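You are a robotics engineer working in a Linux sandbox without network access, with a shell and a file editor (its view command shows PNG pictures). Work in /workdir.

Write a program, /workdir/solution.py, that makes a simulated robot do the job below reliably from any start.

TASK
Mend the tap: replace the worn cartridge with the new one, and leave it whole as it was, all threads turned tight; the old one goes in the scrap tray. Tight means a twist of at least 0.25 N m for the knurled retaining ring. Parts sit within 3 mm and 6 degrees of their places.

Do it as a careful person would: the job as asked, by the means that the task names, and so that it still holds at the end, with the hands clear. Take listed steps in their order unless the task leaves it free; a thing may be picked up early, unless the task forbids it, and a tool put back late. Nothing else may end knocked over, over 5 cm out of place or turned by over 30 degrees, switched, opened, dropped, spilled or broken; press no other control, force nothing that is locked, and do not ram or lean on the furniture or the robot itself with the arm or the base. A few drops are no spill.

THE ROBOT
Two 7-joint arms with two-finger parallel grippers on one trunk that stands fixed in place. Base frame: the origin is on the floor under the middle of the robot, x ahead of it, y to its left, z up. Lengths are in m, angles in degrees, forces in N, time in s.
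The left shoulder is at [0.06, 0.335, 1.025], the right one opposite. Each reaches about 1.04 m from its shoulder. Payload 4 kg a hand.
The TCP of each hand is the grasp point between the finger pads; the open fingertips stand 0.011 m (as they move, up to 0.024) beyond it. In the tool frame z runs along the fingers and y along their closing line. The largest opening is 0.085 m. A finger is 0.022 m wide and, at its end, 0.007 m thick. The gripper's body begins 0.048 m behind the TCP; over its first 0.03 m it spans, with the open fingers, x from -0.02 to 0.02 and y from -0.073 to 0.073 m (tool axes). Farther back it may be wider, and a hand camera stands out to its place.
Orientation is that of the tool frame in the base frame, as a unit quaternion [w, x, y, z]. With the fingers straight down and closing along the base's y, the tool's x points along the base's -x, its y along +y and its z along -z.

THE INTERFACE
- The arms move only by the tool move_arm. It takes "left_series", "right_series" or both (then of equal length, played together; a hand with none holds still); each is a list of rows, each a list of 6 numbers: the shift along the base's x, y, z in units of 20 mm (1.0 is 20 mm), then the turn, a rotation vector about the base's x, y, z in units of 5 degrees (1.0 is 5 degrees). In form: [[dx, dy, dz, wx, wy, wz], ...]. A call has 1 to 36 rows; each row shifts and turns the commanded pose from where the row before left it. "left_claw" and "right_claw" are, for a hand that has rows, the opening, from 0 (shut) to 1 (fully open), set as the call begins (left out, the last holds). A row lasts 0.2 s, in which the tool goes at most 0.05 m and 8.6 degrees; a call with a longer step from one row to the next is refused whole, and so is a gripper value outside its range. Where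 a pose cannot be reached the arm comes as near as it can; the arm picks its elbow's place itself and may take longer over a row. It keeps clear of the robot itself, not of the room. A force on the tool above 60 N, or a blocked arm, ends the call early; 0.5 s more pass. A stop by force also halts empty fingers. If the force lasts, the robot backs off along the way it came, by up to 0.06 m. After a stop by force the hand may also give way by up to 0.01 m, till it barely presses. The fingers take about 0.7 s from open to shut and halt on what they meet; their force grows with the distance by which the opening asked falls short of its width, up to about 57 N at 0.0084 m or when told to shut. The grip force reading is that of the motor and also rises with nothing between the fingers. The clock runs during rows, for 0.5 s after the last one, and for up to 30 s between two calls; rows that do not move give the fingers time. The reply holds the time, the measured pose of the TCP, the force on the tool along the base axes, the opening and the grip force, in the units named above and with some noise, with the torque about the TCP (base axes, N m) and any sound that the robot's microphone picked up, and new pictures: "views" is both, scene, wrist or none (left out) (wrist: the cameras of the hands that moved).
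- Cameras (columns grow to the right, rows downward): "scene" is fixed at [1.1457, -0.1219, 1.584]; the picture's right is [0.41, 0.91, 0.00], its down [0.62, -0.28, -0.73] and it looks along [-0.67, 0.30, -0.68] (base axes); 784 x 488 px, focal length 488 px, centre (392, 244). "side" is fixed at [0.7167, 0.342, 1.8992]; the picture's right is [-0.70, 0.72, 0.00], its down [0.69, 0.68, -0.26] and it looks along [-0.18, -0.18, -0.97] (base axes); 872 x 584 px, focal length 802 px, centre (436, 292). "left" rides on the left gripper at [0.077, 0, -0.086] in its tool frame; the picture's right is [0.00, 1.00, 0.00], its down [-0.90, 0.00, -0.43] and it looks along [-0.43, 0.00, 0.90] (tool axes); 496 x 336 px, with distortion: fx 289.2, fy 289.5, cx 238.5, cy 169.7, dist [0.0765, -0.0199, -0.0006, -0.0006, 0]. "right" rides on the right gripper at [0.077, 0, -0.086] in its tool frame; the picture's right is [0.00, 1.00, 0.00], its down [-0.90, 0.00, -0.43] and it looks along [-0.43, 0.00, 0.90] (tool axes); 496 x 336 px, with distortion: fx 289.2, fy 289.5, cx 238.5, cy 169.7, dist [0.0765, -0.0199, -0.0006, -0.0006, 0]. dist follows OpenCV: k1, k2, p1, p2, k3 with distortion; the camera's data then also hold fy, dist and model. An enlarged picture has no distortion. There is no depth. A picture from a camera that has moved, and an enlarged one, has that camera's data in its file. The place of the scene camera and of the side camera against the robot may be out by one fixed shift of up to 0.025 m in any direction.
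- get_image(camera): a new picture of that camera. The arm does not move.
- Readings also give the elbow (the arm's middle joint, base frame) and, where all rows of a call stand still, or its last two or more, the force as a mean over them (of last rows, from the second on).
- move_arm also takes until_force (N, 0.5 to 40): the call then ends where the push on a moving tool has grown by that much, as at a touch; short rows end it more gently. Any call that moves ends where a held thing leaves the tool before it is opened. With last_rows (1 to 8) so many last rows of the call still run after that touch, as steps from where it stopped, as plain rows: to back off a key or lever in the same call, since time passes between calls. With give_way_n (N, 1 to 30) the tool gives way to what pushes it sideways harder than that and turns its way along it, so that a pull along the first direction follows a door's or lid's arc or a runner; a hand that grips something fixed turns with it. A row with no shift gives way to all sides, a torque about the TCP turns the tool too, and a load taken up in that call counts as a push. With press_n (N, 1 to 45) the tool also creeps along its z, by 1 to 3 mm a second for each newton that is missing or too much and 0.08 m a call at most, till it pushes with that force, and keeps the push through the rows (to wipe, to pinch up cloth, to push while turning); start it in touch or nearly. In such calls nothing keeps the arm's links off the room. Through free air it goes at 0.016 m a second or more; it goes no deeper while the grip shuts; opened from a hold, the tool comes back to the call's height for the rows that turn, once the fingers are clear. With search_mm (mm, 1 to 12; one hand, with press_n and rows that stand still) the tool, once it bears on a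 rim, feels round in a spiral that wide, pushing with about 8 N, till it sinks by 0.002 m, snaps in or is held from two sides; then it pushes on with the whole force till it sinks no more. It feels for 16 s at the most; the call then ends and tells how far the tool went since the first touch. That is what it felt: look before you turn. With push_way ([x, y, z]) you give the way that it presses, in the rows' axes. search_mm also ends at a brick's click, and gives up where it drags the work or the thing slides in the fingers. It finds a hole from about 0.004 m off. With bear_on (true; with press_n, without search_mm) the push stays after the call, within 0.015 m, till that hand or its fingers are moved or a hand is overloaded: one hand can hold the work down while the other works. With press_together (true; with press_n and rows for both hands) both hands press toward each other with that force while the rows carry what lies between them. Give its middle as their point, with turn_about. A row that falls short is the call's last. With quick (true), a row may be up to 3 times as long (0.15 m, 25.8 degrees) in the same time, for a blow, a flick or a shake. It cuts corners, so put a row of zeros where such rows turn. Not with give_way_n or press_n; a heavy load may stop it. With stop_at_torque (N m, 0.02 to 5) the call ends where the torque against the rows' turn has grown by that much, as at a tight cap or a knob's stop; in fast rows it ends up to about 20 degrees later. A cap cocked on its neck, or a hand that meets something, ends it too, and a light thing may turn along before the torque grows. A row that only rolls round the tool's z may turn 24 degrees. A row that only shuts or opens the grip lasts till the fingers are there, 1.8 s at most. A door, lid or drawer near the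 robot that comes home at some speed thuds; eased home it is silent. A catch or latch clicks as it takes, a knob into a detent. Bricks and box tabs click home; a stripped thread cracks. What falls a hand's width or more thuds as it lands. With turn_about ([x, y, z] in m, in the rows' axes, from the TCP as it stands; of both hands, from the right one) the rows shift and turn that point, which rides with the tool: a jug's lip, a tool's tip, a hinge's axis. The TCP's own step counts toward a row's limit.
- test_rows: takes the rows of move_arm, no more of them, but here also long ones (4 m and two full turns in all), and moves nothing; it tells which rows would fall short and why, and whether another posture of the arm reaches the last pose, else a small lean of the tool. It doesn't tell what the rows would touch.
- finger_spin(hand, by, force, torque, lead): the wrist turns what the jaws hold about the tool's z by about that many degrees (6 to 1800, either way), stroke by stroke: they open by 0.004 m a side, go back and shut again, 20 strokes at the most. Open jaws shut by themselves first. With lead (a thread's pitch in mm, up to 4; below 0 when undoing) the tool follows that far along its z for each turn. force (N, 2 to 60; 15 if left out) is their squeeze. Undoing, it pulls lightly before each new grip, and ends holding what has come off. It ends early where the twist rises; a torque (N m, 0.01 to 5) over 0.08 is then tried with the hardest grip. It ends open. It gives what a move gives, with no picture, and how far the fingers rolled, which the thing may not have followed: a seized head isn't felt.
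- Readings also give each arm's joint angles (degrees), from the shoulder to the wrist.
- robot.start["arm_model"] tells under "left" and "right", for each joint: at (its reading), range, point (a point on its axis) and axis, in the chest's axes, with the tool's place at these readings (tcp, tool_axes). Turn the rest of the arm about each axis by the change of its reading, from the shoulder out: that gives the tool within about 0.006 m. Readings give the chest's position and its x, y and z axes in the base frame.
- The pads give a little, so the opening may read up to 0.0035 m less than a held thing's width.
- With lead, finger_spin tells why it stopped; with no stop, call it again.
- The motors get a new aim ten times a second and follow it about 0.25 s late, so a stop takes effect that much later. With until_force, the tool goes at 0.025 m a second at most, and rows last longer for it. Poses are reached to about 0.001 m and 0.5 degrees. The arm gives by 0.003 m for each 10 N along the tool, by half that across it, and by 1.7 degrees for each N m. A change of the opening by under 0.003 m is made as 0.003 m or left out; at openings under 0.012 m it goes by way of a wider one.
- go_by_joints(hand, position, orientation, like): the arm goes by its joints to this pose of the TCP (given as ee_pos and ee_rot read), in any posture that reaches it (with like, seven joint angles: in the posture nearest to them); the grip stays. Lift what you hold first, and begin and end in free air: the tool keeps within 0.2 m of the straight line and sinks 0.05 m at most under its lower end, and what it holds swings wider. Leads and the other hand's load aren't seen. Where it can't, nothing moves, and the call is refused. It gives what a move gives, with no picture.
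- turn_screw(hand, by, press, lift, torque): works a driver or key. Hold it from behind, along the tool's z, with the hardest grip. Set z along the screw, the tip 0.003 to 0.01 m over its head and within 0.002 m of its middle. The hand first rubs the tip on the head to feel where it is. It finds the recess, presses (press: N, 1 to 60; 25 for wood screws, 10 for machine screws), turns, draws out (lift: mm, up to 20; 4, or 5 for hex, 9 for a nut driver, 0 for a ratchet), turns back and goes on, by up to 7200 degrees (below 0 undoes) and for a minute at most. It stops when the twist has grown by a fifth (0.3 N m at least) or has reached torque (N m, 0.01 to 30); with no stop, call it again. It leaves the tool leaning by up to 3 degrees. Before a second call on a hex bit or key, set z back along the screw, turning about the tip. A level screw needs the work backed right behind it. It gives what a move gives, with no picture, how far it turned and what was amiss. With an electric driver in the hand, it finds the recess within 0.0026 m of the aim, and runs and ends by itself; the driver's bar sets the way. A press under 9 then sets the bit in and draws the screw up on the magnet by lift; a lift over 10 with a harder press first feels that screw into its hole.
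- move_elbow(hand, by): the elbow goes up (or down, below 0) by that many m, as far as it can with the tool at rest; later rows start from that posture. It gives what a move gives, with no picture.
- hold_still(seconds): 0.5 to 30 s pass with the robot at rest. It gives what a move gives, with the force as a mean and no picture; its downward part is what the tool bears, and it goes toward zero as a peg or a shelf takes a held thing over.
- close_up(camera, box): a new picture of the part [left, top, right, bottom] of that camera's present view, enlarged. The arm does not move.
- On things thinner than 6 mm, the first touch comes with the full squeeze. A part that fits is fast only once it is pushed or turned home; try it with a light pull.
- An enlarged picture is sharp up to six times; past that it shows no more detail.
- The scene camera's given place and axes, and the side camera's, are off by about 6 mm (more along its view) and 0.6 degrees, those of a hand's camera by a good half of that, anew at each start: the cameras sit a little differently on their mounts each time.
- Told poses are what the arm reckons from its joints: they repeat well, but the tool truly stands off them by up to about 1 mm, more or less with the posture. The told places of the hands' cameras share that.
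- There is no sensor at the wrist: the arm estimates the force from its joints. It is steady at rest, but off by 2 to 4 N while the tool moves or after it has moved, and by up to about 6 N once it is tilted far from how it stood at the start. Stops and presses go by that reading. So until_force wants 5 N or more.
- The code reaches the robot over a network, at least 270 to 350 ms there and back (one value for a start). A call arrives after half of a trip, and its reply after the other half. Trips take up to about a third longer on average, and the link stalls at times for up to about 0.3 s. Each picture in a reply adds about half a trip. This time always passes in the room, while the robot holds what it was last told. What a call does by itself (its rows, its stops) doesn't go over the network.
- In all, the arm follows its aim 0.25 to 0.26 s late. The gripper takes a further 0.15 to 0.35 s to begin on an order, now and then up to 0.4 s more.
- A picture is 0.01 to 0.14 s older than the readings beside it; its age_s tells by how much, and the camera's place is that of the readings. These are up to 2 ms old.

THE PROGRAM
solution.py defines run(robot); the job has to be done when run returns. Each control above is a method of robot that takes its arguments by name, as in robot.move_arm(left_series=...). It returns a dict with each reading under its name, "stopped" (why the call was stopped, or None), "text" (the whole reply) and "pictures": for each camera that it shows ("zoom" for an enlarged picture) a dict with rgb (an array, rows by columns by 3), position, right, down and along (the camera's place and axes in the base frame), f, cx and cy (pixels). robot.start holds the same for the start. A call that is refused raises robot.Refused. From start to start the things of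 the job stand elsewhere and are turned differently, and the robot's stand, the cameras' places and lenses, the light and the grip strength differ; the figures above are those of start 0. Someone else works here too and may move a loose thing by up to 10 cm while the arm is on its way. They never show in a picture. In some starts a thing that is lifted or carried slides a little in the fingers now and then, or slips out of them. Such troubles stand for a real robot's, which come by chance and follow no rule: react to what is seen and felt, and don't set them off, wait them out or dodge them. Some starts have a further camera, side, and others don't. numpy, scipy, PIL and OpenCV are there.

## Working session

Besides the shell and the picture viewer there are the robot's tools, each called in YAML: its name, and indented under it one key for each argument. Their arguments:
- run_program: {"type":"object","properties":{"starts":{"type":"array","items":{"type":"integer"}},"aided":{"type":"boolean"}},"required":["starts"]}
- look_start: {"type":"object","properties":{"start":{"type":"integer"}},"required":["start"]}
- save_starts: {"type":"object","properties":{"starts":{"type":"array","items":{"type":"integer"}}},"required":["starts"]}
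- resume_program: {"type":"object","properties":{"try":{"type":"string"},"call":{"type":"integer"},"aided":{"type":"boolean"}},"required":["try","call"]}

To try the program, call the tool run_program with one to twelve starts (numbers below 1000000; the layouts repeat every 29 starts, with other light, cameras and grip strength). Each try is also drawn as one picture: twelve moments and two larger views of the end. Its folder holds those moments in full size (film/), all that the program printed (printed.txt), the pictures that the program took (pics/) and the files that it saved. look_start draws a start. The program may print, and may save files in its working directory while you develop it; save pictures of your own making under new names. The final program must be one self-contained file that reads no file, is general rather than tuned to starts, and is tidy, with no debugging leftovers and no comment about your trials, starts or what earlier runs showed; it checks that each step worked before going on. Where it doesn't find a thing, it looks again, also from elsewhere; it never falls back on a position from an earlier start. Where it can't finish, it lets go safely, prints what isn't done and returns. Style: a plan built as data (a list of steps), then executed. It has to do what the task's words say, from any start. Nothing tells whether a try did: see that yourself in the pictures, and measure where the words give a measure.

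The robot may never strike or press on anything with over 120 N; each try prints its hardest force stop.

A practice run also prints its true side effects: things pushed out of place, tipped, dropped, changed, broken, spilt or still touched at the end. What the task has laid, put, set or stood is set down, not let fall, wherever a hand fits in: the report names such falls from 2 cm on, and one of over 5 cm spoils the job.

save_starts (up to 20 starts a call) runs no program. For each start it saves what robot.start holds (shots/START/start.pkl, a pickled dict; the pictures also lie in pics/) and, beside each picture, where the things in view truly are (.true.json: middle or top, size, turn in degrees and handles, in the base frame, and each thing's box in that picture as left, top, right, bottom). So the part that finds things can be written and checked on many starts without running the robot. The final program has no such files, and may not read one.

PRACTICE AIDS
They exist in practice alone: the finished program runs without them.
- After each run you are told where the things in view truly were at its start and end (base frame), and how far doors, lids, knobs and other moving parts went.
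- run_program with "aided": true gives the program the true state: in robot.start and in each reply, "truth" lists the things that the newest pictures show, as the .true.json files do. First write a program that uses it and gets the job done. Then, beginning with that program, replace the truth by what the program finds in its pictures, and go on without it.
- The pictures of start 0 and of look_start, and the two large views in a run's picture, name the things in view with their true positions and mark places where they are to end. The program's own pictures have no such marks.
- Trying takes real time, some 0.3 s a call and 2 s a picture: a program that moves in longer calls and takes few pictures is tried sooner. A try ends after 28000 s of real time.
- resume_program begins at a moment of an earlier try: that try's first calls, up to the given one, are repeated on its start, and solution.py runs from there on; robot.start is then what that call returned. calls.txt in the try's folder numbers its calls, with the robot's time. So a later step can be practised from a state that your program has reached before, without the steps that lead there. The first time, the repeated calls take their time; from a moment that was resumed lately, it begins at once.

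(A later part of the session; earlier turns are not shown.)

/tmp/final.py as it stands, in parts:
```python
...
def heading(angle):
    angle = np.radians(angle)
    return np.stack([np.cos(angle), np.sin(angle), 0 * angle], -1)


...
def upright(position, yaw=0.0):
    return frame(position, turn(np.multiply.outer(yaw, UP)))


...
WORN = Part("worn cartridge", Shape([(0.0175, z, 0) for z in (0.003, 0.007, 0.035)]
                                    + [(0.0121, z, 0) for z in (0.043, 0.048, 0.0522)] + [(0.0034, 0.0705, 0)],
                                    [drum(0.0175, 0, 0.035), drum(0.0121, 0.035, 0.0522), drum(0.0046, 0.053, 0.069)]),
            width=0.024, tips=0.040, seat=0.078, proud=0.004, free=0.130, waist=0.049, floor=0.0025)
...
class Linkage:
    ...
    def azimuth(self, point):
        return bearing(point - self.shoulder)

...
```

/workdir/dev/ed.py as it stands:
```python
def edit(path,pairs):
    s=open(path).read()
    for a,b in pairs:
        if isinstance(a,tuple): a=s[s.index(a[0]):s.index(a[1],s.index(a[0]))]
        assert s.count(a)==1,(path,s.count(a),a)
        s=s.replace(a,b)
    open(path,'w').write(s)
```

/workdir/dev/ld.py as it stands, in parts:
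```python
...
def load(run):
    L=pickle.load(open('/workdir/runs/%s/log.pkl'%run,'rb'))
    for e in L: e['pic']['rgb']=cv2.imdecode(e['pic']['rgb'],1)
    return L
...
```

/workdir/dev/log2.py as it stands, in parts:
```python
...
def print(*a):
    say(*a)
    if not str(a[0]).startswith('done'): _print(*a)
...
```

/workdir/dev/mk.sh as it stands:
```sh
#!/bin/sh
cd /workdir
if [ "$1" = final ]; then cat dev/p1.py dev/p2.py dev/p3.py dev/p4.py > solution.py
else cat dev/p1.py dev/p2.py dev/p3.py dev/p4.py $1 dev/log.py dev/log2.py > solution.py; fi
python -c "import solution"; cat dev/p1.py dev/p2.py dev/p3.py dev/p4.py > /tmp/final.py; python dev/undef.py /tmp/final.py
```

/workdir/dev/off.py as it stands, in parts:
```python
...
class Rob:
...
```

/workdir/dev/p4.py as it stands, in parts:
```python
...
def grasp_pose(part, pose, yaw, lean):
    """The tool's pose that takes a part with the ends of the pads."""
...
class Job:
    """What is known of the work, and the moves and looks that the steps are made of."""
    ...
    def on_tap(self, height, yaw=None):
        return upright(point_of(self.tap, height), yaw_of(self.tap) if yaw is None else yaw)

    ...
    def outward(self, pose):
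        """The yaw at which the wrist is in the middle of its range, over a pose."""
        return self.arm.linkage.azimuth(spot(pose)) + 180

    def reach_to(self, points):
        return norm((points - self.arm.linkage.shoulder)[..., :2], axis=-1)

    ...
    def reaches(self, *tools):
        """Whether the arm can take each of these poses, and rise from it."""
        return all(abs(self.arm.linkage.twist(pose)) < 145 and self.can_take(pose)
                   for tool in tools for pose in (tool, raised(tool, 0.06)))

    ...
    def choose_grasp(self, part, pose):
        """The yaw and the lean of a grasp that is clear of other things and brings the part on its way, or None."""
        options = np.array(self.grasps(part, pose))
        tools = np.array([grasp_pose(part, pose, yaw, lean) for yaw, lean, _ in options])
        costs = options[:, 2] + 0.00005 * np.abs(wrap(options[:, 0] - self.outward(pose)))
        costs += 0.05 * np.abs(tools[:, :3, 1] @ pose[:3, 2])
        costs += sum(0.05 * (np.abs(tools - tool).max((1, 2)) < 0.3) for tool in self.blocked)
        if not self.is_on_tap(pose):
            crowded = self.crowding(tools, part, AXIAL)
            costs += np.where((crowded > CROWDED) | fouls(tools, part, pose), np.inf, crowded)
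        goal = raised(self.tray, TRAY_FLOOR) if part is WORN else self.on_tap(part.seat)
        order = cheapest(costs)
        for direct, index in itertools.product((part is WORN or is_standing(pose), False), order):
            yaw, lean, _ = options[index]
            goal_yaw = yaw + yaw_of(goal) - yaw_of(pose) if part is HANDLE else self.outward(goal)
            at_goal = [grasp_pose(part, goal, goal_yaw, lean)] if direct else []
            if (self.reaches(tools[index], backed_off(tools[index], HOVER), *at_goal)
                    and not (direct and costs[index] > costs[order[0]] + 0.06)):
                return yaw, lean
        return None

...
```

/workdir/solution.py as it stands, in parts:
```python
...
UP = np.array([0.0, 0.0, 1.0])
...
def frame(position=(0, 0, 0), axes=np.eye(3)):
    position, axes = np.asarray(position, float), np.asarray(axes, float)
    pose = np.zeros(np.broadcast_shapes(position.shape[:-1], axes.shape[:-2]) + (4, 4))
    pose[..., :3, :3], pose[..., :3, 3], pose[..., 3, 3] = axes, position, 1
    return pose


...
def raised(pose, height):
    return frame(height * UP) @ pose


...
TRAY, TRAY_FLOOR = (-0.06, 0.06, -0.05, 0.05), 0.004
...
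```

run_program:
  starts: [25,26,27,28]

```text
start 25: the program ran to its end; ended at 760 s after 354 calls; force stops 0; side effects: none; picture: runs/047_start25/film.png
truly, at the start (base frame, m): new cartridge middle [0.481, -0.116, 0.885], turned 98.0 degrees; knurled retaining ring middle [0.545, 0.02, 0.962], turned -90.0 degrees; mixer handle middle [0.545, 0.041, 0.991], turned -90.0 degrees; mixer tap scrap top [0.592, -0.149, 0.854], turned 90.0 degrees; mixer tap middle [0.53, 0.071, 0.912], turned -90.0 degrees; scrap tray middle [0.592, -0.149, 0.864], turned 90.0 degrees
truly, at the end (base frame, m): new cartridge middle [0.545, 0.02, 0.963], turned 90.0 degrees; knurled retaining ring middle [0.545, 0.02, 0.962], turned -84.0 degrees; mixer handle middle [0.545, 0.041, 0.991], turned -90.0 degrees; worn cartridge middle [0.594, -0.145, 0.89], turned -99.0 degrees; mixer tap scrap top [0.592, -0.149, 0.854], turned 90.0 degrees; water hammer damper middle [0.49, 0.455, 0.896], turned -90.0 degrees; green handwheel middle [0.485, 0.528, 0.861], turned -90.0 degrees; damper holder middle [0.49, 0.455, 0.858], turned -90.0 degrees; yellow handwheel middle [0.485, 0.66, 0.861], turned -90.0 degrees
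truly, parts that move: handles drawer slides from 0 (shut) to 359 (open) mm: 0 at the start, 0 to 0 on the way, 0 at the end; vice jaw slides from 0 (shut) to 60 (open) mm: 30 at the start, 30 to 30 on the way, 30 at the end; appliance tester switch turns from 0 (shut) to 24 (open) degrees: -0 at the start, -0 to -0 on the way, -0 at the end; vice handle turns from 0 (shut) to 3600 (open) degrees: 1800 at the start, 1800 to 1800 on the way, 1800 at the end; appliance test button slides from 0 (shut) to 4 (open) mm: -0 at the start, -0 to -0 on the way, -0 at the end; heat gun switch turns from 0 (shut) to 24 (open) degrees: -0 at the start, -0 to -0 on the way, -0 at the end; abrasives drawer slides from 0 (shut) to 359 (open) mm: 0 at the start, 0 to 0 on the way, 0 at the end
done: find the tap
done: measure the tap
done: find the new cartridge and the scrap tray
done: pull the handle off
done: unscrew the ring
put the worn cartridge in the scrap tray: the scrap tray is out of reach
put the worn cartridge in the scrap tray: the scrap tray is out of reach
done: put the worn cartridge in the scrap tray
done: put the new cartridge in
done: set the ring on
done: screw the ring down
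the ring holds a twist of 0.51 N m
done: tighten the ring
done: set the handle on
done: press the handle home
done: take the hands clear

start 26: the program ran to its end; ended at 654 s after 297 calls; force stops 0; side effects: none; picture: runs/047_start26/film.png
truly, at the start (base frame, m): new cartridge middle [0.707, 0.126, 0.885], turned 147.0 degrees; knurled retaining ring middle [0.654, 0.258, 0.962], turned -45.0 degrees; mixer handle middle [0.639, 0.273, 0.991], turned -45.0 degrees; mixer tap scrap top [0.849, 0.07, 0.854], turned -26.0 degrees; water hammer damper middle [0.307, 0.527, 0.896], turned -45.0 degrees; mixer tap middle [0.607, 0.284, 0.912], turned -45.0 degrees; damper holder middle [0.307, 0.527, 0.858], turned -45.0 degrees
truly, at the end (base frame, m): new cartridge middle [0.654, 0.258, 0.963], turned 162.0 degrees; knurled retaining ring middle [0.654, 0.258, 0.962], turned -33.0 degrees; mixer handle middle [0.639, 0.273, 0.991], turned -44.0 degrees; worn cartridge middle [0.853, 0.071, 0.89], turned -55.0 degrees; mixer tap scrap top [0.849, 0.07, 0.854], turned -26.0 degrees; water hammer damper middle [0.307, 0.527, 0.896], turned -45.0 degrees; damper holder middle [0.307, 0.527, 0.858], turned -45.0 degrees; green handwheel middle [0.252, 0.575, 0.861], turned -45.0 degrees; appliance valve middle [0.308, 0.65, 0.881], turned -20.0 degrees; stop end middle [0.357, 0.612, 0.866], turned -45.0 degrees; yellow handwheel middle [0.159, 0.668, 0.861], turned -45.0 degrees; appliance valve middle [0.221, 0.736, 0.881], turned -35.0 degrees
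truly, parts that move: handles drawer slides from 0 (shut) to 359 (open) mm: 0 at the start, 0 to 0 on the way, 0 at the end; appliance tester switch turns from 0 (shut) to 24 (open) degrees: -0 at the start, -0 to -0 on the way, -0 at the end; vice jaw slides from 0 (shut) to 60 (open) mm: 30 at the start, 30 to 30 on the way, 30 at the end; vice handle turns from 0 (shut) to 3600 (open) degrees: 1800 at the start, 1800 to 1800 on the way, 1800 at the end; appliance test button slides from 0 (shut) to 4 (open) mm: -0 at the start, -0 to -0 on the way, -0 at the end; wedges drawer slides from 0 (shut) to 133 (open) mm: 0 at the start, 0 to 0 on the way, 0 at the end; heat gun switch turns from 0 (shut) to 24 (open) degrees: -0 at the start, -0 to -0 on the way, -0 at the end; odds drawer slides from 0 (shut) to 133 (open) mm: 0 at the start, 0 to 0 on the way, 0 at the end
done: find the tap
done: measure the tap
done: find the new cartridge and the scrap tray
done: pull the handle off
done: unscrew the ring
done: put the worn cartridge in the scrap tray
done: put the new cartridge in
done: set the ring on
done: screw the ring down
the ring holds a twist of 0.52 N m
done: tighten the ring
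done: set the handle on
done: press the handle home
done: take the hands clear

start 27: the program ran to its end; ended at 666 s after 293 calls; force stops 0; side effects: none; picture: runs/047_start27/film.png
truly, at the start (base frame, m): new cartridge middle [0.388, -0.037, 0.885], turned -97.0 degrees; knurled retaining ring middle [0.612, 0.053, 0.962], turned -135.0 degrees; mixer handle middle [0.626, 0.068, 0.991], turned -135.0 degrees; mixer tap scrap top [0.466, -0.123, 0.854], turned -141.0 degrees; scrap tray middle [0.466, -0.123, 0.864], turned -141.0 degrees; vice jaw middle [0.53, -0.347, 0.931], slid to 0.03 (shut 0.0, open 0.06); vice handle middle [0.471, -0.406, 0.925], turned to 1800.0 degrees (shut 0.0, open 3600.0); mixer tap middle [0.637, 0.1, 0.912], turned -135.0 degrees
truly, at the end (base frame, m): new cartridge middle [0.612, 0.053, 0.963], turned -113.0 degrees; knurled retaining ring middle [0.612, 0.053, 0.962], turned -138.0 degrees; mixer handle middle [0.627, 0.068, 0.991], turned -134.0 degrees; worn cartridge middle [0.468, -0.122, 0.89], turned -150.0 degrees; mixer tap scrap top [0.466, -0.123, 0.854], turned -141.0 degrees; vice handle middle [0.471, -0.406, 0.925], turned to 1800.0 degrees (shut 0.0, open 3600.0); vice jaw middle [0.53, -0.347, 0.931], slid to 0.03 (shut 0.0, open 0.06)
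truly, parts that move: vice jaw slides from 0 (shut) to 60 (open) mm: 30 at the start, 30 to 30 on the way, 30 at the end; vice handle turns from 0 (shut) to 3600 (open) degrees: 1800 at the start, 1800 to 1800 on the way, 1800 at the end; appliance tester switch turns from 0 (shut) to 24 (open) degrees: -0 at the start, -0 to -0 on the way, -0 at the end; appliance test button slides from 0 (shut) to 4 (open) mm: -0 at the start, -0 to -0 on the way, -0 at the end; abrasives drawer slides from 0 (shut) to 359 (open) mm: 0 at the start, 0 to 0 on the way, 0 at the end
done: find the tap
done: measure the tap
done: find the new cartridge and the scrap tray
done: pull the handle off
done: unscrew the ring
done: put the worn cartridge in the scrap tray
done: put the new cartridge in
done: set the ring on
done: screw the ring down
the ring holds a twist of 0.47 N m
done: tighten the ring
done: set the handle on
done: press the handle home
done: take the hands clear

start 28: the program ran to its end; ended at 645 s after 293 calls; force stops 0; side effects: none; picture: runs/047_start28/film.png
truly, at the start (base frame, m): new cartridge middle [0.58, -0.507, 0.885], turned 171.0 degrees; knurled retaining ring middle [0.645, -0.38, 0.962], turned -90.0 degrees; mixer handle middle [0.645, -0.359, 0.991], turned -90.0 degrees; mixer tap scrap top [0.637, -0.624, 0.854], turned -87.0 degrees; water hammer damper middle [0.59, 0.055, 0.896], turned -90.0 degrees; damper holder middle [0.59, 0.055, 0.858], turned -90.0 degrees; green handwheel middle [0.585, 0.128, 0.861], turned -90.0 degrees; stop end middle [0.685, 0.08, 0.866], turned -90.0 degrees; appliance valve middle [0.678, 0.141, 0.881], turned -65.0 degrees; yellow handwheel middle [0.585, 0.26, 0.861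], turned -90.0 degrees; appliance valve middle [0.677, 0.263, 0.881], turned -80.0 degrees
truly, at the end (base frame, m): new cartridge middle [0.645, -0.381, 0.963], turned 165.0 degrees; knurled retaining ring middle [0.645, -0.38, 0.962], turned -86.0 degrees; mixer handle middle [0.645, -0.359, 0.991], turned -89.0 degrees; worn cartridge middle [0.639, -0.623, 0.89], turned -110.0 degrees; mixer tap scrap top [0.637, -0.624, 0.854], turned -87.0 degrees
truly, parts that move: handles drawer slides from 0 (shut) to 359 (open) mm: 0 at the start, 0 to 0 on the way, 0 at the end; vice jaw slides from 0 (shut) to 60 (open) mm: 30 at the start, 30 to 30 on the way, 30 at the end; appliance tester switch turns from 0 (shut) to 24 (open) degrees: -0 at the start, -0 to -0 on the way, -0 at the end; appliance test button slides from 0 (shut) to 4 (open) mm: -0 at the start, -0 to -0 on the way, -0 at the end; vice handle turns from 0 (shut) to 3600 (open) degrees: 1800 at the start, 1800 to 1800 on the way, 1800 at the end; heat gun switch turns from 0 (shut) to 24 (open) degrees: -0 at the start, -0 to -0 on the way, -0 at the end; abrasives drawer slides from 0 (shut) to 359 (open) mm: 0 at the start, 0 to 0 on the way, 0 at the end
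done: find the tap
done: measure the tap
done: find the new cartridge and the scrap tray
done: pull the handle off
done: unscrew the ring
done: put the worn cartridge in the scrap tray
done: put the new cartridge in
done: set the ring on
done: screw the ring down
the ring holds a twist of 0.48 N m
done: tighten the ring
done: set the handle on
done: press the handle home
done: take the hands clear
```

View /workdir/runs/047_start25/film.png

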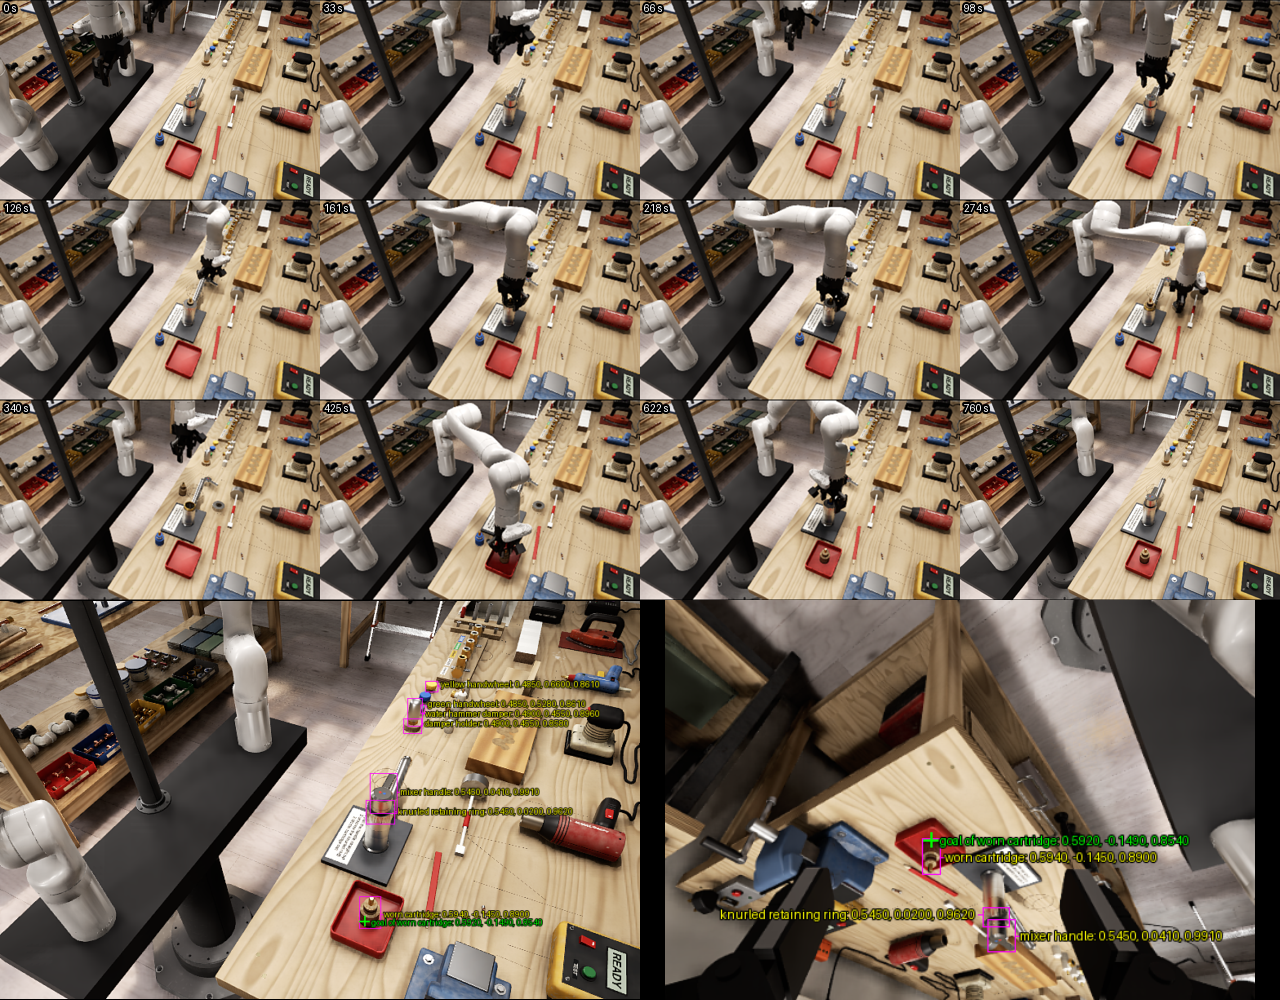

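```bash
cd /workdir; ls runs/047_start25 runs/047_start25/pics | head -80; sed -n 1,5p runs/047_start25/calls.txt; cat dev/p3.py
```

```text
runs/047_start25:
calls.txt
film
film.png
pics
printed.txt
solution.py

runs/047_start25/pics:
000_left.json
000_left.png
000_right.json
000_right.png
000_scene.json
000_scene.png
000_side.json
000_side.png
005_scene.json
005_scene.png
006_left.json
006_left.png
007_right.json
007_right.png
010_left.json
010_left.png
013_left.json
013_left.png
015_left.json
015_left.png
018_left.json
018_left.png
020_left.json
020_left.png
023_left.json
023_left.png
027_left.json
027_left.png
029_left.json
029_left.png
032_left.json
032_left.png
036_left.json
036_left.png
037_zoom.json
037_zoom.png
039_left.json
039_left.png
042_left.json
042_left.png
044_left.json
044_left.png
048_left.json
048_left.png
049_zoom.json
049_zoom.png
053_left.json
053_left.png
054_zoom.json
054_zoom.png
065_left.json
065_left.png
076_left.json
076_left.png
077_zoom.json
077_zoom.png
079_left.json
079_left.png
080_zoom.json
080_zoom.png
084_left.json
084_left.png
085_zoom.json
085_zoom.png
139_left.json
139_left.png
150_left.json
150_left.png
151_zoom.json
151_zoom.png
155_left.json
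1 12.0 s go_by_joints
2 24.2 s go_by_joints
3 24.5 s get_image
4 25.0 s get_image
5 25.5 s get_image


# ---------------------------------------------------------------- arms

FULL_OPENING = 0.085
GIVE = 1.7  # degrees that the arm gives for each N m
STILL = [0.0] * 6


def attitude(yaw, lean=(0, 0, 0)):
    """Fingers down, turned by yaw and then leant; the camera stands on the side opposite to yaw."""
    return turn(lean) @ turn(np.multiply.outer(yaw, UP)) @ FINGERS_DOWN


def leant(yaw, lean):
    """The attitude at a yaw, leant about the closing line so that the fingers point to the camera's side."""
    return attitude(yaw, lean * heading(yaw + 90))


def yaw_and_lean(pose):
    hinge = np.cross(-UP, pose[:3, 2])
    lean = hinge / max(norm(hinge), 1e-9) * np.degrees(np.arctan2(norm(hinge), -pose[2, 2]))
    return bearing(turn(-lean) @ pose[:3, 1]) - 90, lean


class Linkage:
    """An arm's joints, to tell which poses it reaches with its elbow up."""

    def __init__(self, start, name):
        model, chest = start["arm_model"][name], frame(start["chest position"], np.transpose(start["chest axes"]))
        self.rest, self.limits = np.array(model["at"], float), np.array(model["range"], float)
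        self.points = carried(chest, model["point"])
        self.axes = np.array(model["axis"]) @ chest[:3, :3].T
        self.axes /= norm(self.axes, axis=1, keepdims=True)
        self.tool = chest @ frame(model["tcp"], Rotation.from_matrix(np.transpose(model["tool_axes"])).as_matrix())
        _, points, axes = self.chain(np.zeros(7))
        self.shoulder, self.swing, self.roll = points[1], np.sign(axes[0, 2]), np.sign(axes[6, 2])

    def chain(self, angles):
        pose, points, axes = np.eye(4), [], []
        for point, axis, spin in zip(self.points, self.axes, turn(self.axes * (angles - self.rest)[:, None])):
            points.append(pose[:3, :3] @ point + pose[:3, 3])
            axes.append(pose[:3, :3] @ axis)
            pose = pose @ frame(point - spin @ point, spin)
        return pose @ self.tool, np.array(points), np.array(axes)

    def azimuth(self, point):
        return bearing(point - self.shoulder)

    def twist(self, pose):
        """How far the wrist is turned from its middle, where the camera is on the far side."""
        return wrap(yaw_and_lean(pose)[0] - self.azimuth(spot(pose)) - 180)

    def posture(self, goal):
        """Joint angles for a pose, with the elbow bent and no joint near its stop, or None."""
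        low, high = self.limits[:, 0] + 5, self.limits[:, 1] - 5
        angles = np.array([self.swing * self.azimuth(spot(goal)), 30, 0, 60, 0, 90, -self.roll * self.twist(goal)])
        for _ in range(30):
            angles = np.clip(angles, low, high)
            pose, points, axes = self.chain(angles)
            error = np.r_[spot(goal) - spot(pose), 0.3 * np.radians(turn_between(pose[:3, :3], goal[:3, :3]))]
            if norm(error) < 3e-4:
                return angles if angles[3] > 14 else None
            effect = np.r_[np.cross(axes, spot(pose) - points).T, 0.3 * axes.T] * [1, 1, 0, 1, 1, 1, 1]
            change = np.degrees(effect.T @ np.linalg.solve(effect @ effect.T + 1e-4 * np.eye(6), error))
            angles = angles + change * min(1, 20 / np.abs(change).max())
        return None


class Arm:
    """One arm with its gripper and camera. aim is the pose that it was last told to take."""

    def __init__(self, robot, name):
        self.robot, self.name, self.reply = robot, name, robot.start
        self.linkage = Linkage(robot.start, name)
        self.aim = self.pose
        self.mount = np.zeros(6)
        self.sounds = []

    def reading(self, name):
        return np.array(self.reply[f"{self.name}_{name}"])

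    @property
    def pose(self):
        return frame(self.reading("ee_pos"), Rotation.from_quat(np.roll(self.reading("ee_rot"), -1)).as_matrix())

    @property
    def opening(self):
        return float(self.reading("width"))

    @property
    def torque(self):
        """The torque on the tool about the vertical: the mean of what is read and of what the arm's give tells."""
        return (self.reading("wrist_torque")[2] + turn_between(self.aim[:3, :3], self.pose[:3, :3])[2] / GIVE) / 2

    def note(self, reply, aim=None):
        """Keep a reply's readings and sounds, and tell why its call was stopped."""
        self.reply = reply
        self.aim = self.pose if aim is None or reply["stopped"] or "out of reach" in reply["text"] else aim
        for line in reply["text"].splitlines():
            if line.startswith("heard:"):
                self.sounds += re.findall("snap|pop", line)
        if "left the tool" in reply["text"]:
            raise Slip("it slipped out of the fingers")
        return reply["stopped"]

    def play(self, rows, opening=None, **options):
        rows, aim = np.array(rows, float), self.aim
        for row in rows:
            aim = frame(spot(aim) + 0.02 * row[:3], turn(5 * row[3:]) @ aim[:3, :3])
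        options[f"{self.name}_series"] = rows.tolist()
        if opening is not None:
            options[f"{self.name}_claw"] = float(min(opening / FULL_OPENING, 1.0))
        return self.note(self.robot.move_arm(**options), None if "press_n" in options else aim)

    def grip(self, opening):
        self.play([STILL], opening)

    def shift(self, rise=0.0, yaw=0.0, rows=1, **options):
        """Rise and turn from the present aim, and let the tool settle."""
        return self.play([[0, 0, rise / 0.02 / rows, 0, 0, yaw / 5 / rows]] * rows + [STILL], **options)

    def spin(self, **options):
        return self.note(self.robot.finger_spin(hand=self.name, **options))

    def go(self, goal, pace, opening=None, **options):
        """Play the rows to goal, turning the wrist the way its joint allows; tell why they were stopped."""
        start, linkage = self.aim, self.linkage
        (yaw, lean), (_, end_lean) = yaw_and_lean(start), yaw_and_lean(goal)
        twist = -linkage.roll * self.reading("joint angles")[6]
        twist += wrap(linkage.twist(start) - twist)
        swing = linkage.twist(goal) - twist + wrap(linkage.azimuth(spot(goal)) - linkage.azimuth(spot(start)))
        way = spot(goal) - spot(start)
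        count = int(np.ceil(max(1, norm(way) / pace, np.hypot(swing, norm(end_lean - lean)) / 8)))
        axes = [attitude(yaw + swing * t, lean + (end_lean - lean) * t) for t in np.linspace(0, 1, count + 1)]
        rows = [np.r_[way / count / 0.02, turn_between(a, b) / 5] for a, b in zip(axes, axes[1:])] + [STILL]
        for first in range(0, len(rows), 36):
            stopped = self.play(rows[first:first + 36], opening, **options)
            if stopped:
                return stopped
        return None

    def move(self, goal, opening=None, pace=0.03, slack=0.004):
        """Go straight to a pose through free air, or to within slack of it. If something is in the way, go back."""
        start = self.aim
        if np.allclose(goal, start, atol=1e-4) and (opening is None or abs(opening - self.opening) < 0.002):
            return
        for _ in range(3):
            stopped = self.go(goal, pace, opening)
            if stopped:
                self.go(start, pace)
                raise Trouble(f"the arm was stopped: {stopped}")
            if norm(spot(self.pose) - spot(goal)) < 0.002 and norm(turn_between(self.pose[:3, :3], goal[:3, :3])) < 1.2:
                return
            self.aim = self.pose
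        if norm(spot(self.pose) - spot(goal)) > slack:
            raise Shortfall("the arm does not get to its pose")

    def feel_to(self, goal, pace=0.002):
        """Go slowly toward a pose; tell whether something was met on the way."""
        return bool(self.go(goal, pace, until_force=7))

    def swing_to(self, goal):
        """Go to a pose by the joints, into the posture with the elbow up."""
        angles = self.linkage.posture(goal)
        if angles is None:
            raise Trouble("the pose is out of reach")
        quaternion = np.roll(Rotation.from_matrix(goal[:3, :3]).as_quat(), 1)
        stopped = self.note(self.robot.go_by_joints(hand=self.name, position=spot(goal).tolist(),
                                                    orientation=quaternion.tolist(), like=angles.tolist()))
        if stopped:
            raise Trouble(f"the arm was stopped: {stopped}")

    def lift_elbow(self):
        """Bring the elbow back up if long turns of the wrist have swung it aside."""
        if abs(self.reading("joint angles")[2]) > 45:
            self.note(self.robot.move_elbow(hand=self.name, by=0.2))

    def rest(self):
        """Stand the hand high at its own side, with the camera toward the work."""
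        side = np.sign(self.linkage.shoulder[1])
        self.swing_to(frame([0.30, 0.50 * side, 1.24], leant(-55 * side, -20)))

    def view(self, picture):
        return View(picture, self.mount, self.pose, self.opening)

    def look(self):
        return self.view(self.robot.get_image(camera=self.name)["pictures"][self.name])

    def enlarge(self, view, point, half):
        """An enlarged picture of what lies within half of a point in the present view."""
        size = np.array(view.rgb.shape[1::-1])
        reach = np.clip(half * view.scale(point) * size / size[1], size / 12, size / 2)
        middle = np.clip(view.project(point), reach, size - reach)
        box = np.r_[middle - reach, middle + reach].astype(int).tolist()
        return self.view(self.robot.close_up(camera=self.name, box=box)["pictures"]["zoom"])
```

save_starts:
  starts: [25]

```text
shots/25: start.pkl, pics/000_scene.true.json, pics/000_right.true.json, pics/000_left.true.json, pics/000_side.true.json
```

```bash
cd /workdir; cat dev/off.py | head -60; cat dev/pl.py | head -70; grep -n "class Part" -A75 dev/p2.py
```

```text
"""offline replay of logged searches"""
import sys,pickle,time,importlib.util,os; sys.path[:0]=['/workdir/dev']
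from ld import *
os.makedirs("/tmp/f%d"%os.getpid()); os.system("cd /workdir; cat dev/p1.py dev/p2.py dev/p3.py dev/p4.py > /tmp/f%d/final.py"%os.getpid())
sys.path.insert(0,"/tmp/f%d"%os.getpid()); import final as F; from final import *
PARTS={p.name:p for p in (HANDLE,RING,WORN,NEW)}
NM={'handle':'mixer handle','ring':'knurled retaining ring','worn cartridge':'worn cartridge','new cartridge':'new cartridge'}
CEN={'handle':(0.021,0,0.017),'ring':(0,0,0.0098),'worn cartridge':(0,0,0.035),'new cartridge':(0,0,0.035)}
class Rob:
    Refused=Exception
    def __init__(s,n): s.start=pickle.load(open('/workdir/shots/0/start.pkl','rb'))
def rawlog(run): return pickle.load(open('/workdir/runs/%s/log.pkl'%run,'rb'))
def view_of(e,mount,arm):
    r=e['reply']; p=dict(e['pic']); p['rgb']=cv2.imdecode(p['rgb'],1)
    return View(p,mount,frame(r[arm+'_ee_pos'],Rotation.from_quat(np.roll(r[arm+'_ee_rot'],-1)).as_matrix()),r[arm+'_width'])
def job_of(s,L):
    rob=Rob(0); rob.start=dict(rob.start,**{k:v for k,v in L[0]['reply'].items()})
    j=Job(rob); j.arm=[a for a in j.arms if a.name==s['arm']][0]; j.arm.mount[:]=s['mount']
    j.tap,j.tray=s['tap'],s['tray']; j.poses={PARTS[n]:x for n,x in s['poses'].items()}; j.homes=dict(s['homes'])
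    g=j.ground=Ground.__new__(Ground); vars(g).update(s['ground']); j.bench=g.centre[2]
    side=span(g.HALF,g.STEP); g.points=(g.centre+grid(side,side,[0])).reshape(len(side),len(side),3)
    g.votes=g.votes.astype('f8'); g.vote(0); j.fallen={PARTS[n] for n in s['fallen']}; j.old_rods=s['old_rods']
    def close_looks(*a):
        V=[view_of(L[s['pic']+i],j.arm.mount,s['arm']) for i in range(6)]; j.V=V
        return V[::2],V[1::2]
    j.close_looks=close_looks
    return j
def err(part,pose,truth):
    t=truth.get(NM[part.name]); return np.round((carried(pose,[CEN[part.name]])[0]-t['centre'])*1000,0).tolist(),t['tilt']
def draw(view,shape,pose,col=(0,255,0),im=None):
    im=view.rgb.astype(np.uint8).copy() if im is None else im
    pts=seen_outline(view,shape,pose)[0]
    for p in view.project(carried(pose,pts)): cv2.circle(im,(int(round(p[0])),int(round(p[1]))),1,col,-1)
    return im
def replay(run,k,L=None,S=None):
    L=L or rawlog(run); S=S or pickle.load(open(f'/workdir/runs/{run}/searches.pkl','rb')); s=S[k]; j=job_of(s,L); part=PARTS[s['part']]
    C=[]; t=time.time()
    sc,pose=j.make_out(part,s['place'],s['changes'].astype('f4')) if s['kind']=='make_out' else j.make_out_on_tap(part)
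    print(run,k,s['kind'][9:],part.name,'%.2f (was %.2f) tilt %.0f'%(sc,s['result'][0],tilt_of(pose)),*err(part,pose,s['truth']),'%.0fs'%(time.time()-t),C,flush=True)
    return j,part,pose,sc
if __name__=='__main__':
    ims=[];lab=[]
    for a in sys.argv[1:]:
        run,ks=a.split(':'); L=rawlog(run); S=pickle.load(open(f'/workdir/runs/{run}/searches.pkl','rb'))
        for k in (range(len(S)) if ks=='' else map(int,ks.split(','))):
            j,part,pose,sc=replay(run,k,L,S)
            ims+=[draw(v,j.shape_of(part,pose),pose) for v in j.V[1::2]]; lab+=['%s %d %.2f'%(run,k,sc),'','']
    mont(ims,3 if len(ims)<13 else 6,'/tmp/v/m.png',lab,W=496 if len(ims)<13 else 320,H=336 if len(ims)<13 else 217)
"""offline: recovery planning from random fallen poses"""
import sys; sys.path[:0]=['/workdir/dev']
from off import *
import collections
F.DEPTH=float(os.environ.get("DEPTH",F.DEPTH))
rg=np.random.default_rng(int(sys.argv[1])); N=int(sys.argv[2]); stats=collections.Counter()
J=[]
for run in os.environ.get('RUNS','032_start35 032_start38 032_start39 032_start40 032_start42 032_start45 031_start44').split():
    st=pickle.load(open(f'/workdir/runs/{run}/states.pkl','rb')); L=rawlog(run)[:1]
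    for step,part in (('put_aside handle',HANDLE),('put_aside ring',RING),('scrap worn cartridge',WORN),('set_on new cartridge',NEW)):
        s=next((s for k,s in sorted(st.items()) if s['step']==step),None)
        if s and part.name[:3] in os.environ.get('PARTS','han rin wor new'): J.append((run,s,L,part))
W=float(os.environ.get('W',0)); _sc=Job.shove_cost
Job.shove_cost=lambda j,part,pose,shift:_sc(j,part,pose,shift)+W*lack(0.6,norm((part.middle(pose)+shift-j.arm.linkage.shoulder)[:2]))
def hold(j,part,pose,tool):
    j.held=part; j.in_hand=inverse(tool)@pose; j.arm.reply=dict(j.arm.reply); n=j.arm.name
    j.arm.reply[n+'_ee_pos']=spot(tool); j.arm.reply[n+'_ee_rot']=np.roll(Rotation.from_matrix(tool[:3,:3]).as_quat(),1)
for i in range(N):
    run,s,L,part=J[rg.integers(len(J))]; j=job_of(s,L); j.fallen=set()
    tilt=rg.choice({HANDLE:[0,90,90,180,180],RING:[0,0,180,180,90]}.get(part,[0,90,90,90]))
    axes=turn(rg.uniform(0,360)*UP)@turn([tilt,0,0])@turn((rg.choice([-11.5,191.5]) if tilt==90 else 0)*UP)
    while True:
        uv=rg.normal([0.05,0,0],[0.07,0.04,0]); p=carried(j.tap,[uv])[0]; pose=frame(p)@part.resting(axes)
        P=carried(pose,part.shape.points); loc=carried(inverse(j.tap),P); onp=inside(loc,PLATE)
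        if onp.any():
            if not inside(uv,PLATE): continue
            pose=raised(pose,PLATE_TOP); P=P+PLATE_TOP*UP
        elif j.ground.inland(P).min()<0.005 or (j.ground.room(P)[~j.ground.under_tap[j.ground.cells(P)]]<=0).any(): continue
        if min((distance_to_rod(P,a,b)-r).min() for a,b,r in j.rods(part))>0.001: break
    out=[]; t=time.time()
    for k in range(7):
        j.poses[part]=pose; j.held=None; c=j.choose_grasp(part,pose)
        if c is None:
            push=min(j.shoves(part,pose),key=lambda s:s[0],default=None); push=push and push[1:]
            if push is None: out.append('STUCK'); break
            d=spot(push[1])-spot(push[0]); pose=frame(d*(1-0.01/norm(d)))@pose; m=carried(inverse(j.tap),[part.middle(pose)])[0]; pose=raised(pose,j.bench+PLATE_TOP*inside(m,PLATE)-part.lowest(pose)); out.append('shove(l%.0f %.2f)>%s'%(180-tilt_of(push[0]),j.crowding(push[1][None],part,AXIAL[:1],0)[0],np.round(m[:2]*100).astype(int))); continue
        tool=grasp_pose(part,pose,*c); out.append('g%d(%.2f)'%(c[1],j.crowding(tool[None],part,AXIAL)[0]))
        if is_standing(pose) or part is WORN or len(sys.argv)>3: break
        hold(j,part,pose,tool)
        try: pl=j.choose_place()
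        except Trouble as e: out.append('NOPLACE'); break
        out.append('p%.0f(%.2f)'%(tilt_of(pl),j.crowding(j.tool_for(pl)[None],part,AXIAL+VERTICAL)[0])); pose=part.settled(pl)
    else: out.append('LONG')
    print(run[-2:],part.name[:4],tilt,np.round(uv[:2],2),' '.join(out),'%.0fs'%(time.time()-t),flush=True)
73:class Part:
74-    """A part of the tap. Heights on the tap are those of the part's foot over the bench."""
75-    name: str
76-    shape: Shape
77-    width: float  # between the fingers
78-    tips: float  # how high over its foot the fingertips take it when it stands
79-    seat: float  # on the tap, when home
80-    proud: float  # how much higher it may rest when it is only set on
81-    free: float  # on the tap, where it hangs clear of all that is under it
82-    waist: float  # where along its axis the pads take it when it has fallen over
83-    floor: float  # and how far the fingertips stay over what it lies on
84-
85-    @functools.cached_property
86-    def sunk(self):
87-        """Its shape on the tap, whose body hides what is down in the bore."""
88-        body = drum(0.021, -self.seat, BORE_TOP - self.seat)
89-        return Shape(self.shape.rims, self.shape.bars, rods=self.shape.rods + [body])
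90-
91-    def middle(self, pose):
92-        return carried(pose, self.shape.points).mean(-2)
93-
94-    def lowest(self, pose):
95-        return min(pose[2, 3], carried(pose, self.shape.points)[:, 2].min())
96-
97-    def resting(self, axes):
98-        """The pose with these axes in which it rests on the origin."""
99-        pose = frame(axes=axes)
100-        return frame(-self.footing(pose), axes)
101-
102-    def footing(self, pose):
103-        return np.r_[self.middle(pose)[:2], self.lowest(pose)]
104-
105-    def settled(self, pose):
106-        """The pose into which it tips, onto an end or onto its side, when it is let go."""
107-        hinge = heading(bearing(pose[:3, 2]) + 90)
108-        axes = turn((90 * round(tilt_of(pose) / 90) - tilt_of(pose)) * hinge) @ pose[:3, :3]
109-        return frame(self.footing(pose)) @ self.resting(axes)
110-
111-
112-HUB_TOP = [(0.0161, 0.034, 0), (0.0201, 0.0299, 0), (0.0026, 0.0341, -0.004), (0.0026, 0.0341, 0.004)]
113-HUB_SIDE = [(0.0202, z, 0) for z in (0, 0.0087, 0.0246)] + [(0.0141, 0, 0)]
114-LEVER = [((0.02, y, 0.03), (0.058, y, 0.03), 0.0029) for y in (-0.0046, 0.0046, 0)]
115-HANDLE = Part("handle", Shape(HUB_TOP + HUB_SIDE, rods=LEVER[2:], bars=[
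116-                  drum(0.0201, 0, 0.0299), *LEVER[:2], ((0.058, -0.005, 0.03), (0.058, 0.005, 0.03), 0.003)]),
117-              width=0.0392, tips=0.004, seat=0.124, proud=0.004, free=0.159, waist=0.008, floor=0.014)
118-HUB = replace(HANDLE, shape=Shape(HUB_TOP[:2] + HUB_SIDE, [drum(0.0201, 0, 0.0299)]))
119-RING = Part("ring", Shape([(0.0251, 0.0195, 0), (0.0127, 0.0195, 0), (0.0254, 0, 0), (0.0228, 0, 0)],
120-                          [drum(0.0253, 0, 0.018)]),
121-            width=0.0495, tips=0.0025, seat=0.102, proud=0.007, free=0.159, waist=0.013, floor=0.0025)
122-WORN = Part("worn cartridge", Shape([(0.0175, z, 0) for z in (0.003, 0.007, 0.035)]
123-                                    + [(0.0121, z, 0) for z in (0.043, 0.048, 0.0522)] + [(0.0034, 0.0705, 0)],
124-                                    [drum(0.0175, 0, 0.035), drum(0.0121, 0.035, 0.0522), drum(0.0046, 0.053, 0.069)]),
125-            width=0.024, tips=0.040, seat=0.078, proud=0.004, free=0.130, waist=0.049, floor=0.0025)
126-NEW = replace(WORN, name="new cartridge")
127-PITCH, BORE_TOP = 0.0015, 0.112
128-
129-# The tap's x axis is its spout; it stands on a dark plate that bears a white label.
130-PLATE, LABEL, PLATE_TOP = (-0.0855, 0.0855, -0.0553, 0.0855), (-0.0757, 0.0757, 0.0321, 0.0809), 0.012
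131-TAP_RODS = [drum(0.026, 0, 0.122), ((0.02, 0, 0.075), (0.178, 0, 0.111), 0.014),
132-            ((0.175, 0, 0.111), (0.178, 0, 0.086), 0.012)]
133-TAP = Shape(lines=rectangle(LABEL, PLATE_TOP, 1) + rectangle(PLATE, 0.0095, -1),
134-            rods=TAP_RODS + [drum(0.02, 0.1, 0.154), ((0.02, 0, 0.151), (0.064, 0, 0.151), 0.01)])
135-WHOLE_TAP = Shape(rims=[(radius, HANDLE.seat + height, y) for radius, height, y in HUB_TOP],
136-                  lines=TAP.lines, rods=TAP.rods)
137-TRAY, TRAY_FLOOR = (-0.06, 0.06, -0.05, 0.05), 0.004
138-
139-
140-# ---------------------------------------------------------------- pictures
141-
142-WAYS = 12  # the directions of edges that are told apart
143-
144-
145-def disc(size):
146-    return cv2.getStructuringElement(cv2.MORPH_ELLIPSE, (size, size))
147-
148-
```

```bash
cd /workdir; cat > /tmp/d4.py <<'E'
import sys,json; sys.path[:0]=['/workdir/dev']
from off import *
rob=Rob(0); rob.start=pickle.load(open('/workdir/shots/25/start.pkl','rb'))
j=Job(rob); j.arm=j.arms[0]; j.tap=upright([0.545,0.02,0.85],-90+180); j.bench=0.85
print(j.arm.linkage.shoulder)
for d in (-0.01,-0.005,0,0.005,0.01,0.02,0.05,0.1):
    p=np.array([0.592,-0.149,0.854]); p=p+d*heading(j.arm.linkage.azimuth(p))
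    goal=upright(p,90)
    print(d, round(float(j.reach_to(p)),3),[(lean,int(j.reaches(grasp_pose(WORN,goal,j.outward(goal),lean)))) for lean in range(-12,37,6)])
E
python3 /tmp/d4.py; grep -n "" runs/047_start25/calls.txt | sed -n 150,215p | tr '\n' ';'
```

```text
[0.0599527  0.33538217 1.0248    ]
-0.01 0.71 [(-12, 0), (-6, 0), (0, 0), (6, 1), (12, 1), (18, 1), (24, 1), (30, 1), (36, 1)]
-0.005 0.715 [(-12, 0), (-6, 0), (0, 0), (6, 1), (12, 1), (18, 1), (24, 1), (30, 1), (36, 1)]
0 0.72 [(-12, 0), (-6, 0), (0, 0), (6, 0), (12, 1), (18, 1), (24, 1), (30, 1), (36, 1)]
0.005 0.725 [(-12, 0), (-6, 0), (0, 0), (6, 0), (12, 1), (18, 1), (24, 1), (30, 1), (36, 1)]
0.01 0.73 [(-12, 0), (-6, 0), (0, 0), (6, 0), (12, 1), (18, 1), (24, 1), (30, 1), (36, 1)]
0.02 0.74 [(-12, 0), (-6, 0), (0, 0), (6, 0), (12, 1), (18, 1), (24, 1), (30, 1), (36, 1)]
0.05 0.77 [(-12, 0), (-6, 0), (0, 0), (6, 0), (12, 0), (18, 1), (24, 1), (30, 1), (36, 1)]
0.1 0.82 [(-12, 0), (-6, 0), (0, 0), (6, 0), (12, 0), (18, 0), (24, 1), (30, 1), (36, 1)]
150:150 340.3 s move_arm;151:151 343.5 s move_arm;152:152 343.8 s get_image;153:153 347.2 s move_arm;154:154 347.6 s get_image;155:155 348.2 s close_up;156:156 349.8 s move_arm;157:157 350.1 s get_image;158:158 350.7 s close_up;159:159 352.8 s move_arm;160:160 354.7 s move_arm;161:161 355.0 s get_image;162:162 355.6 s close_up;163:163 357.2 s move_arm;164:164 360.2 s move_arm;165:165 361.8 s move_arm;166:166 364.1 s move_arm;167:167 366.8 s move_arm;168:168 368.0 s move_arm;169:169 368.4 s get_image;170:170 370.6 s move_arm;171:171 373.2 s move_arm;172:172 376.7 s move_arm;173:173 378.1 s move_arm;174:174 379.9 s move_arm;175:175 382.0 s move_arm;176:176 383.5 s move_arm;177:177 386.9 s move_arm;178:178 387.2 s get_image;179:179 390.6 s move_arm;180:180 390.9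 s get_image;181:181 391.4 s close_up;182:182 393.0 s move_arm;183:183 393.4 s get_image;184:184 393.9 s close_up;185:185 395.6 s move_arm;186:186 397.4 s move_arm;187:187 397.8 s get_image;188:188 398.3 s close_up;189:189 399.9 s move_arm;190:190 403.0 s move_arm;191:191 404.6 s move_arm;192:192 406.7 s move_arm;193:193 409.2 s move_arm;194:194 412.3 s move_arm;195:195 416.3 s move_arm;196:196 416.6 s get_image;197:197 418.6 s move_arm;198:198 421.2 s move_arm;199:199 425.0 s move_arm;200:200 426.6 s move_arm;201:201 428.4 s move_arm;202:202 430.5 s move_arm;203:203 431.9 s move_arm;204:204 434.1 s move_arm;205:205 434.6 s get_image;206:206 436.8 s move_arm;207:207 437.1 s get_image;208:208 437.7 s close_up;209:209 439.7 s move_arm;210:210 441.6 s move_arm;211:211 441.9 s get_image;212:212 442.4 s close_up;213:213 444.0 s move_arm;214:214 447.2 s move_arm;215:215 448.8 s move_arm;
```

```bash
cd /workdir/dev && python3 - <<'E'
from ed import edit
edit('p4.py',[("""        goal = raised(self.tray, TRAY_FLOOR) if part is WORN else self.on_tap(part.seat)
""","""        goal = self.on_tap(part.seat)
        if part is WORN:  # with some reach to spare, as the tray is placed less exactly than the tap
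            goal = frame(TRAY_FLOOR * UP - 0.015 * heading(self.outward(self.tray))) @ self.tray
""")])
E
cd /workdir; sh dev/mk.sh final | tail -3; diff solution.py dev/old/final_047.py; cp solution.py dev/old/final_048.py
cat > /tmp/d5.py <<'E'
import sys,json; sys.path[:0]=['/workdir/dev']
from off import *
rob=Rob(0); rob.start=pickle.load(open('/workdir/shots/25/start.pkl','rb'))
j=Job(rob); j.arm=j.arms[0]; j.tap=upright([0.545,0.02,0.85],90); j.bench=0.85
for d in (-0.05,-0.03,-0.02,-0.01,-0.005,0,0.005,0.01,0.02,0.05,0.1):
    p=np.array([0.592,-0.149,0.85]); p=p+d*heading(j.arm.linkage.azimuth(p))
    j.tray=upright(p,90); j.poses={WORN:j.on_tap(WORN.seat)}
    print(d, j.choose_grasp(WORN,j.poses[WORN]))
E
python3 /tmp/d5.py
```

```text
unused globals ['run']
unused methods []
long lines []
1325,1327c1325
<         goal = self.on_tap(part.seat)
<         if part is WORN:  # with some reach to spare, as the tray is placed less exactly than the tap
<             goal = frame(TRAY_FLOOR * UP - 0.015 * heading(self.outward(self.tray))) @ self.tray
---
>         goal = raised(self.tray, TRAY_FLOOR) if part is WORN else self.on_tap(part.seat)
-0.05 (np.float64(146.96771110542886), np.float64(0.0))
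-0.03 (np.float64(146.96771110542886), np.float64(6.0))
-0.02 (np.float64(146.96771110542886), np.float64(6.0))
-0.01 (np.float64(146.96771110542886), np.float64(12.0))
-0.005 (np.float64(146.96771110542886), np.float64(12.0))
0 (np.float64(146.96771110542886), np.float64(12.0))
0.005 (np.float64(146.96771110542886), np.float64(12.0))
0.01 (np.float64(146.96771110542886), np.float64(12.0))
0.02 (np.float64(146.96771110542886), np.float64(12.0))
0.05 (np.float64(146.96771110542886), np.float64(18.0))
0.1 (np.float64(146.96771110542886), np.float64(30.0))
```

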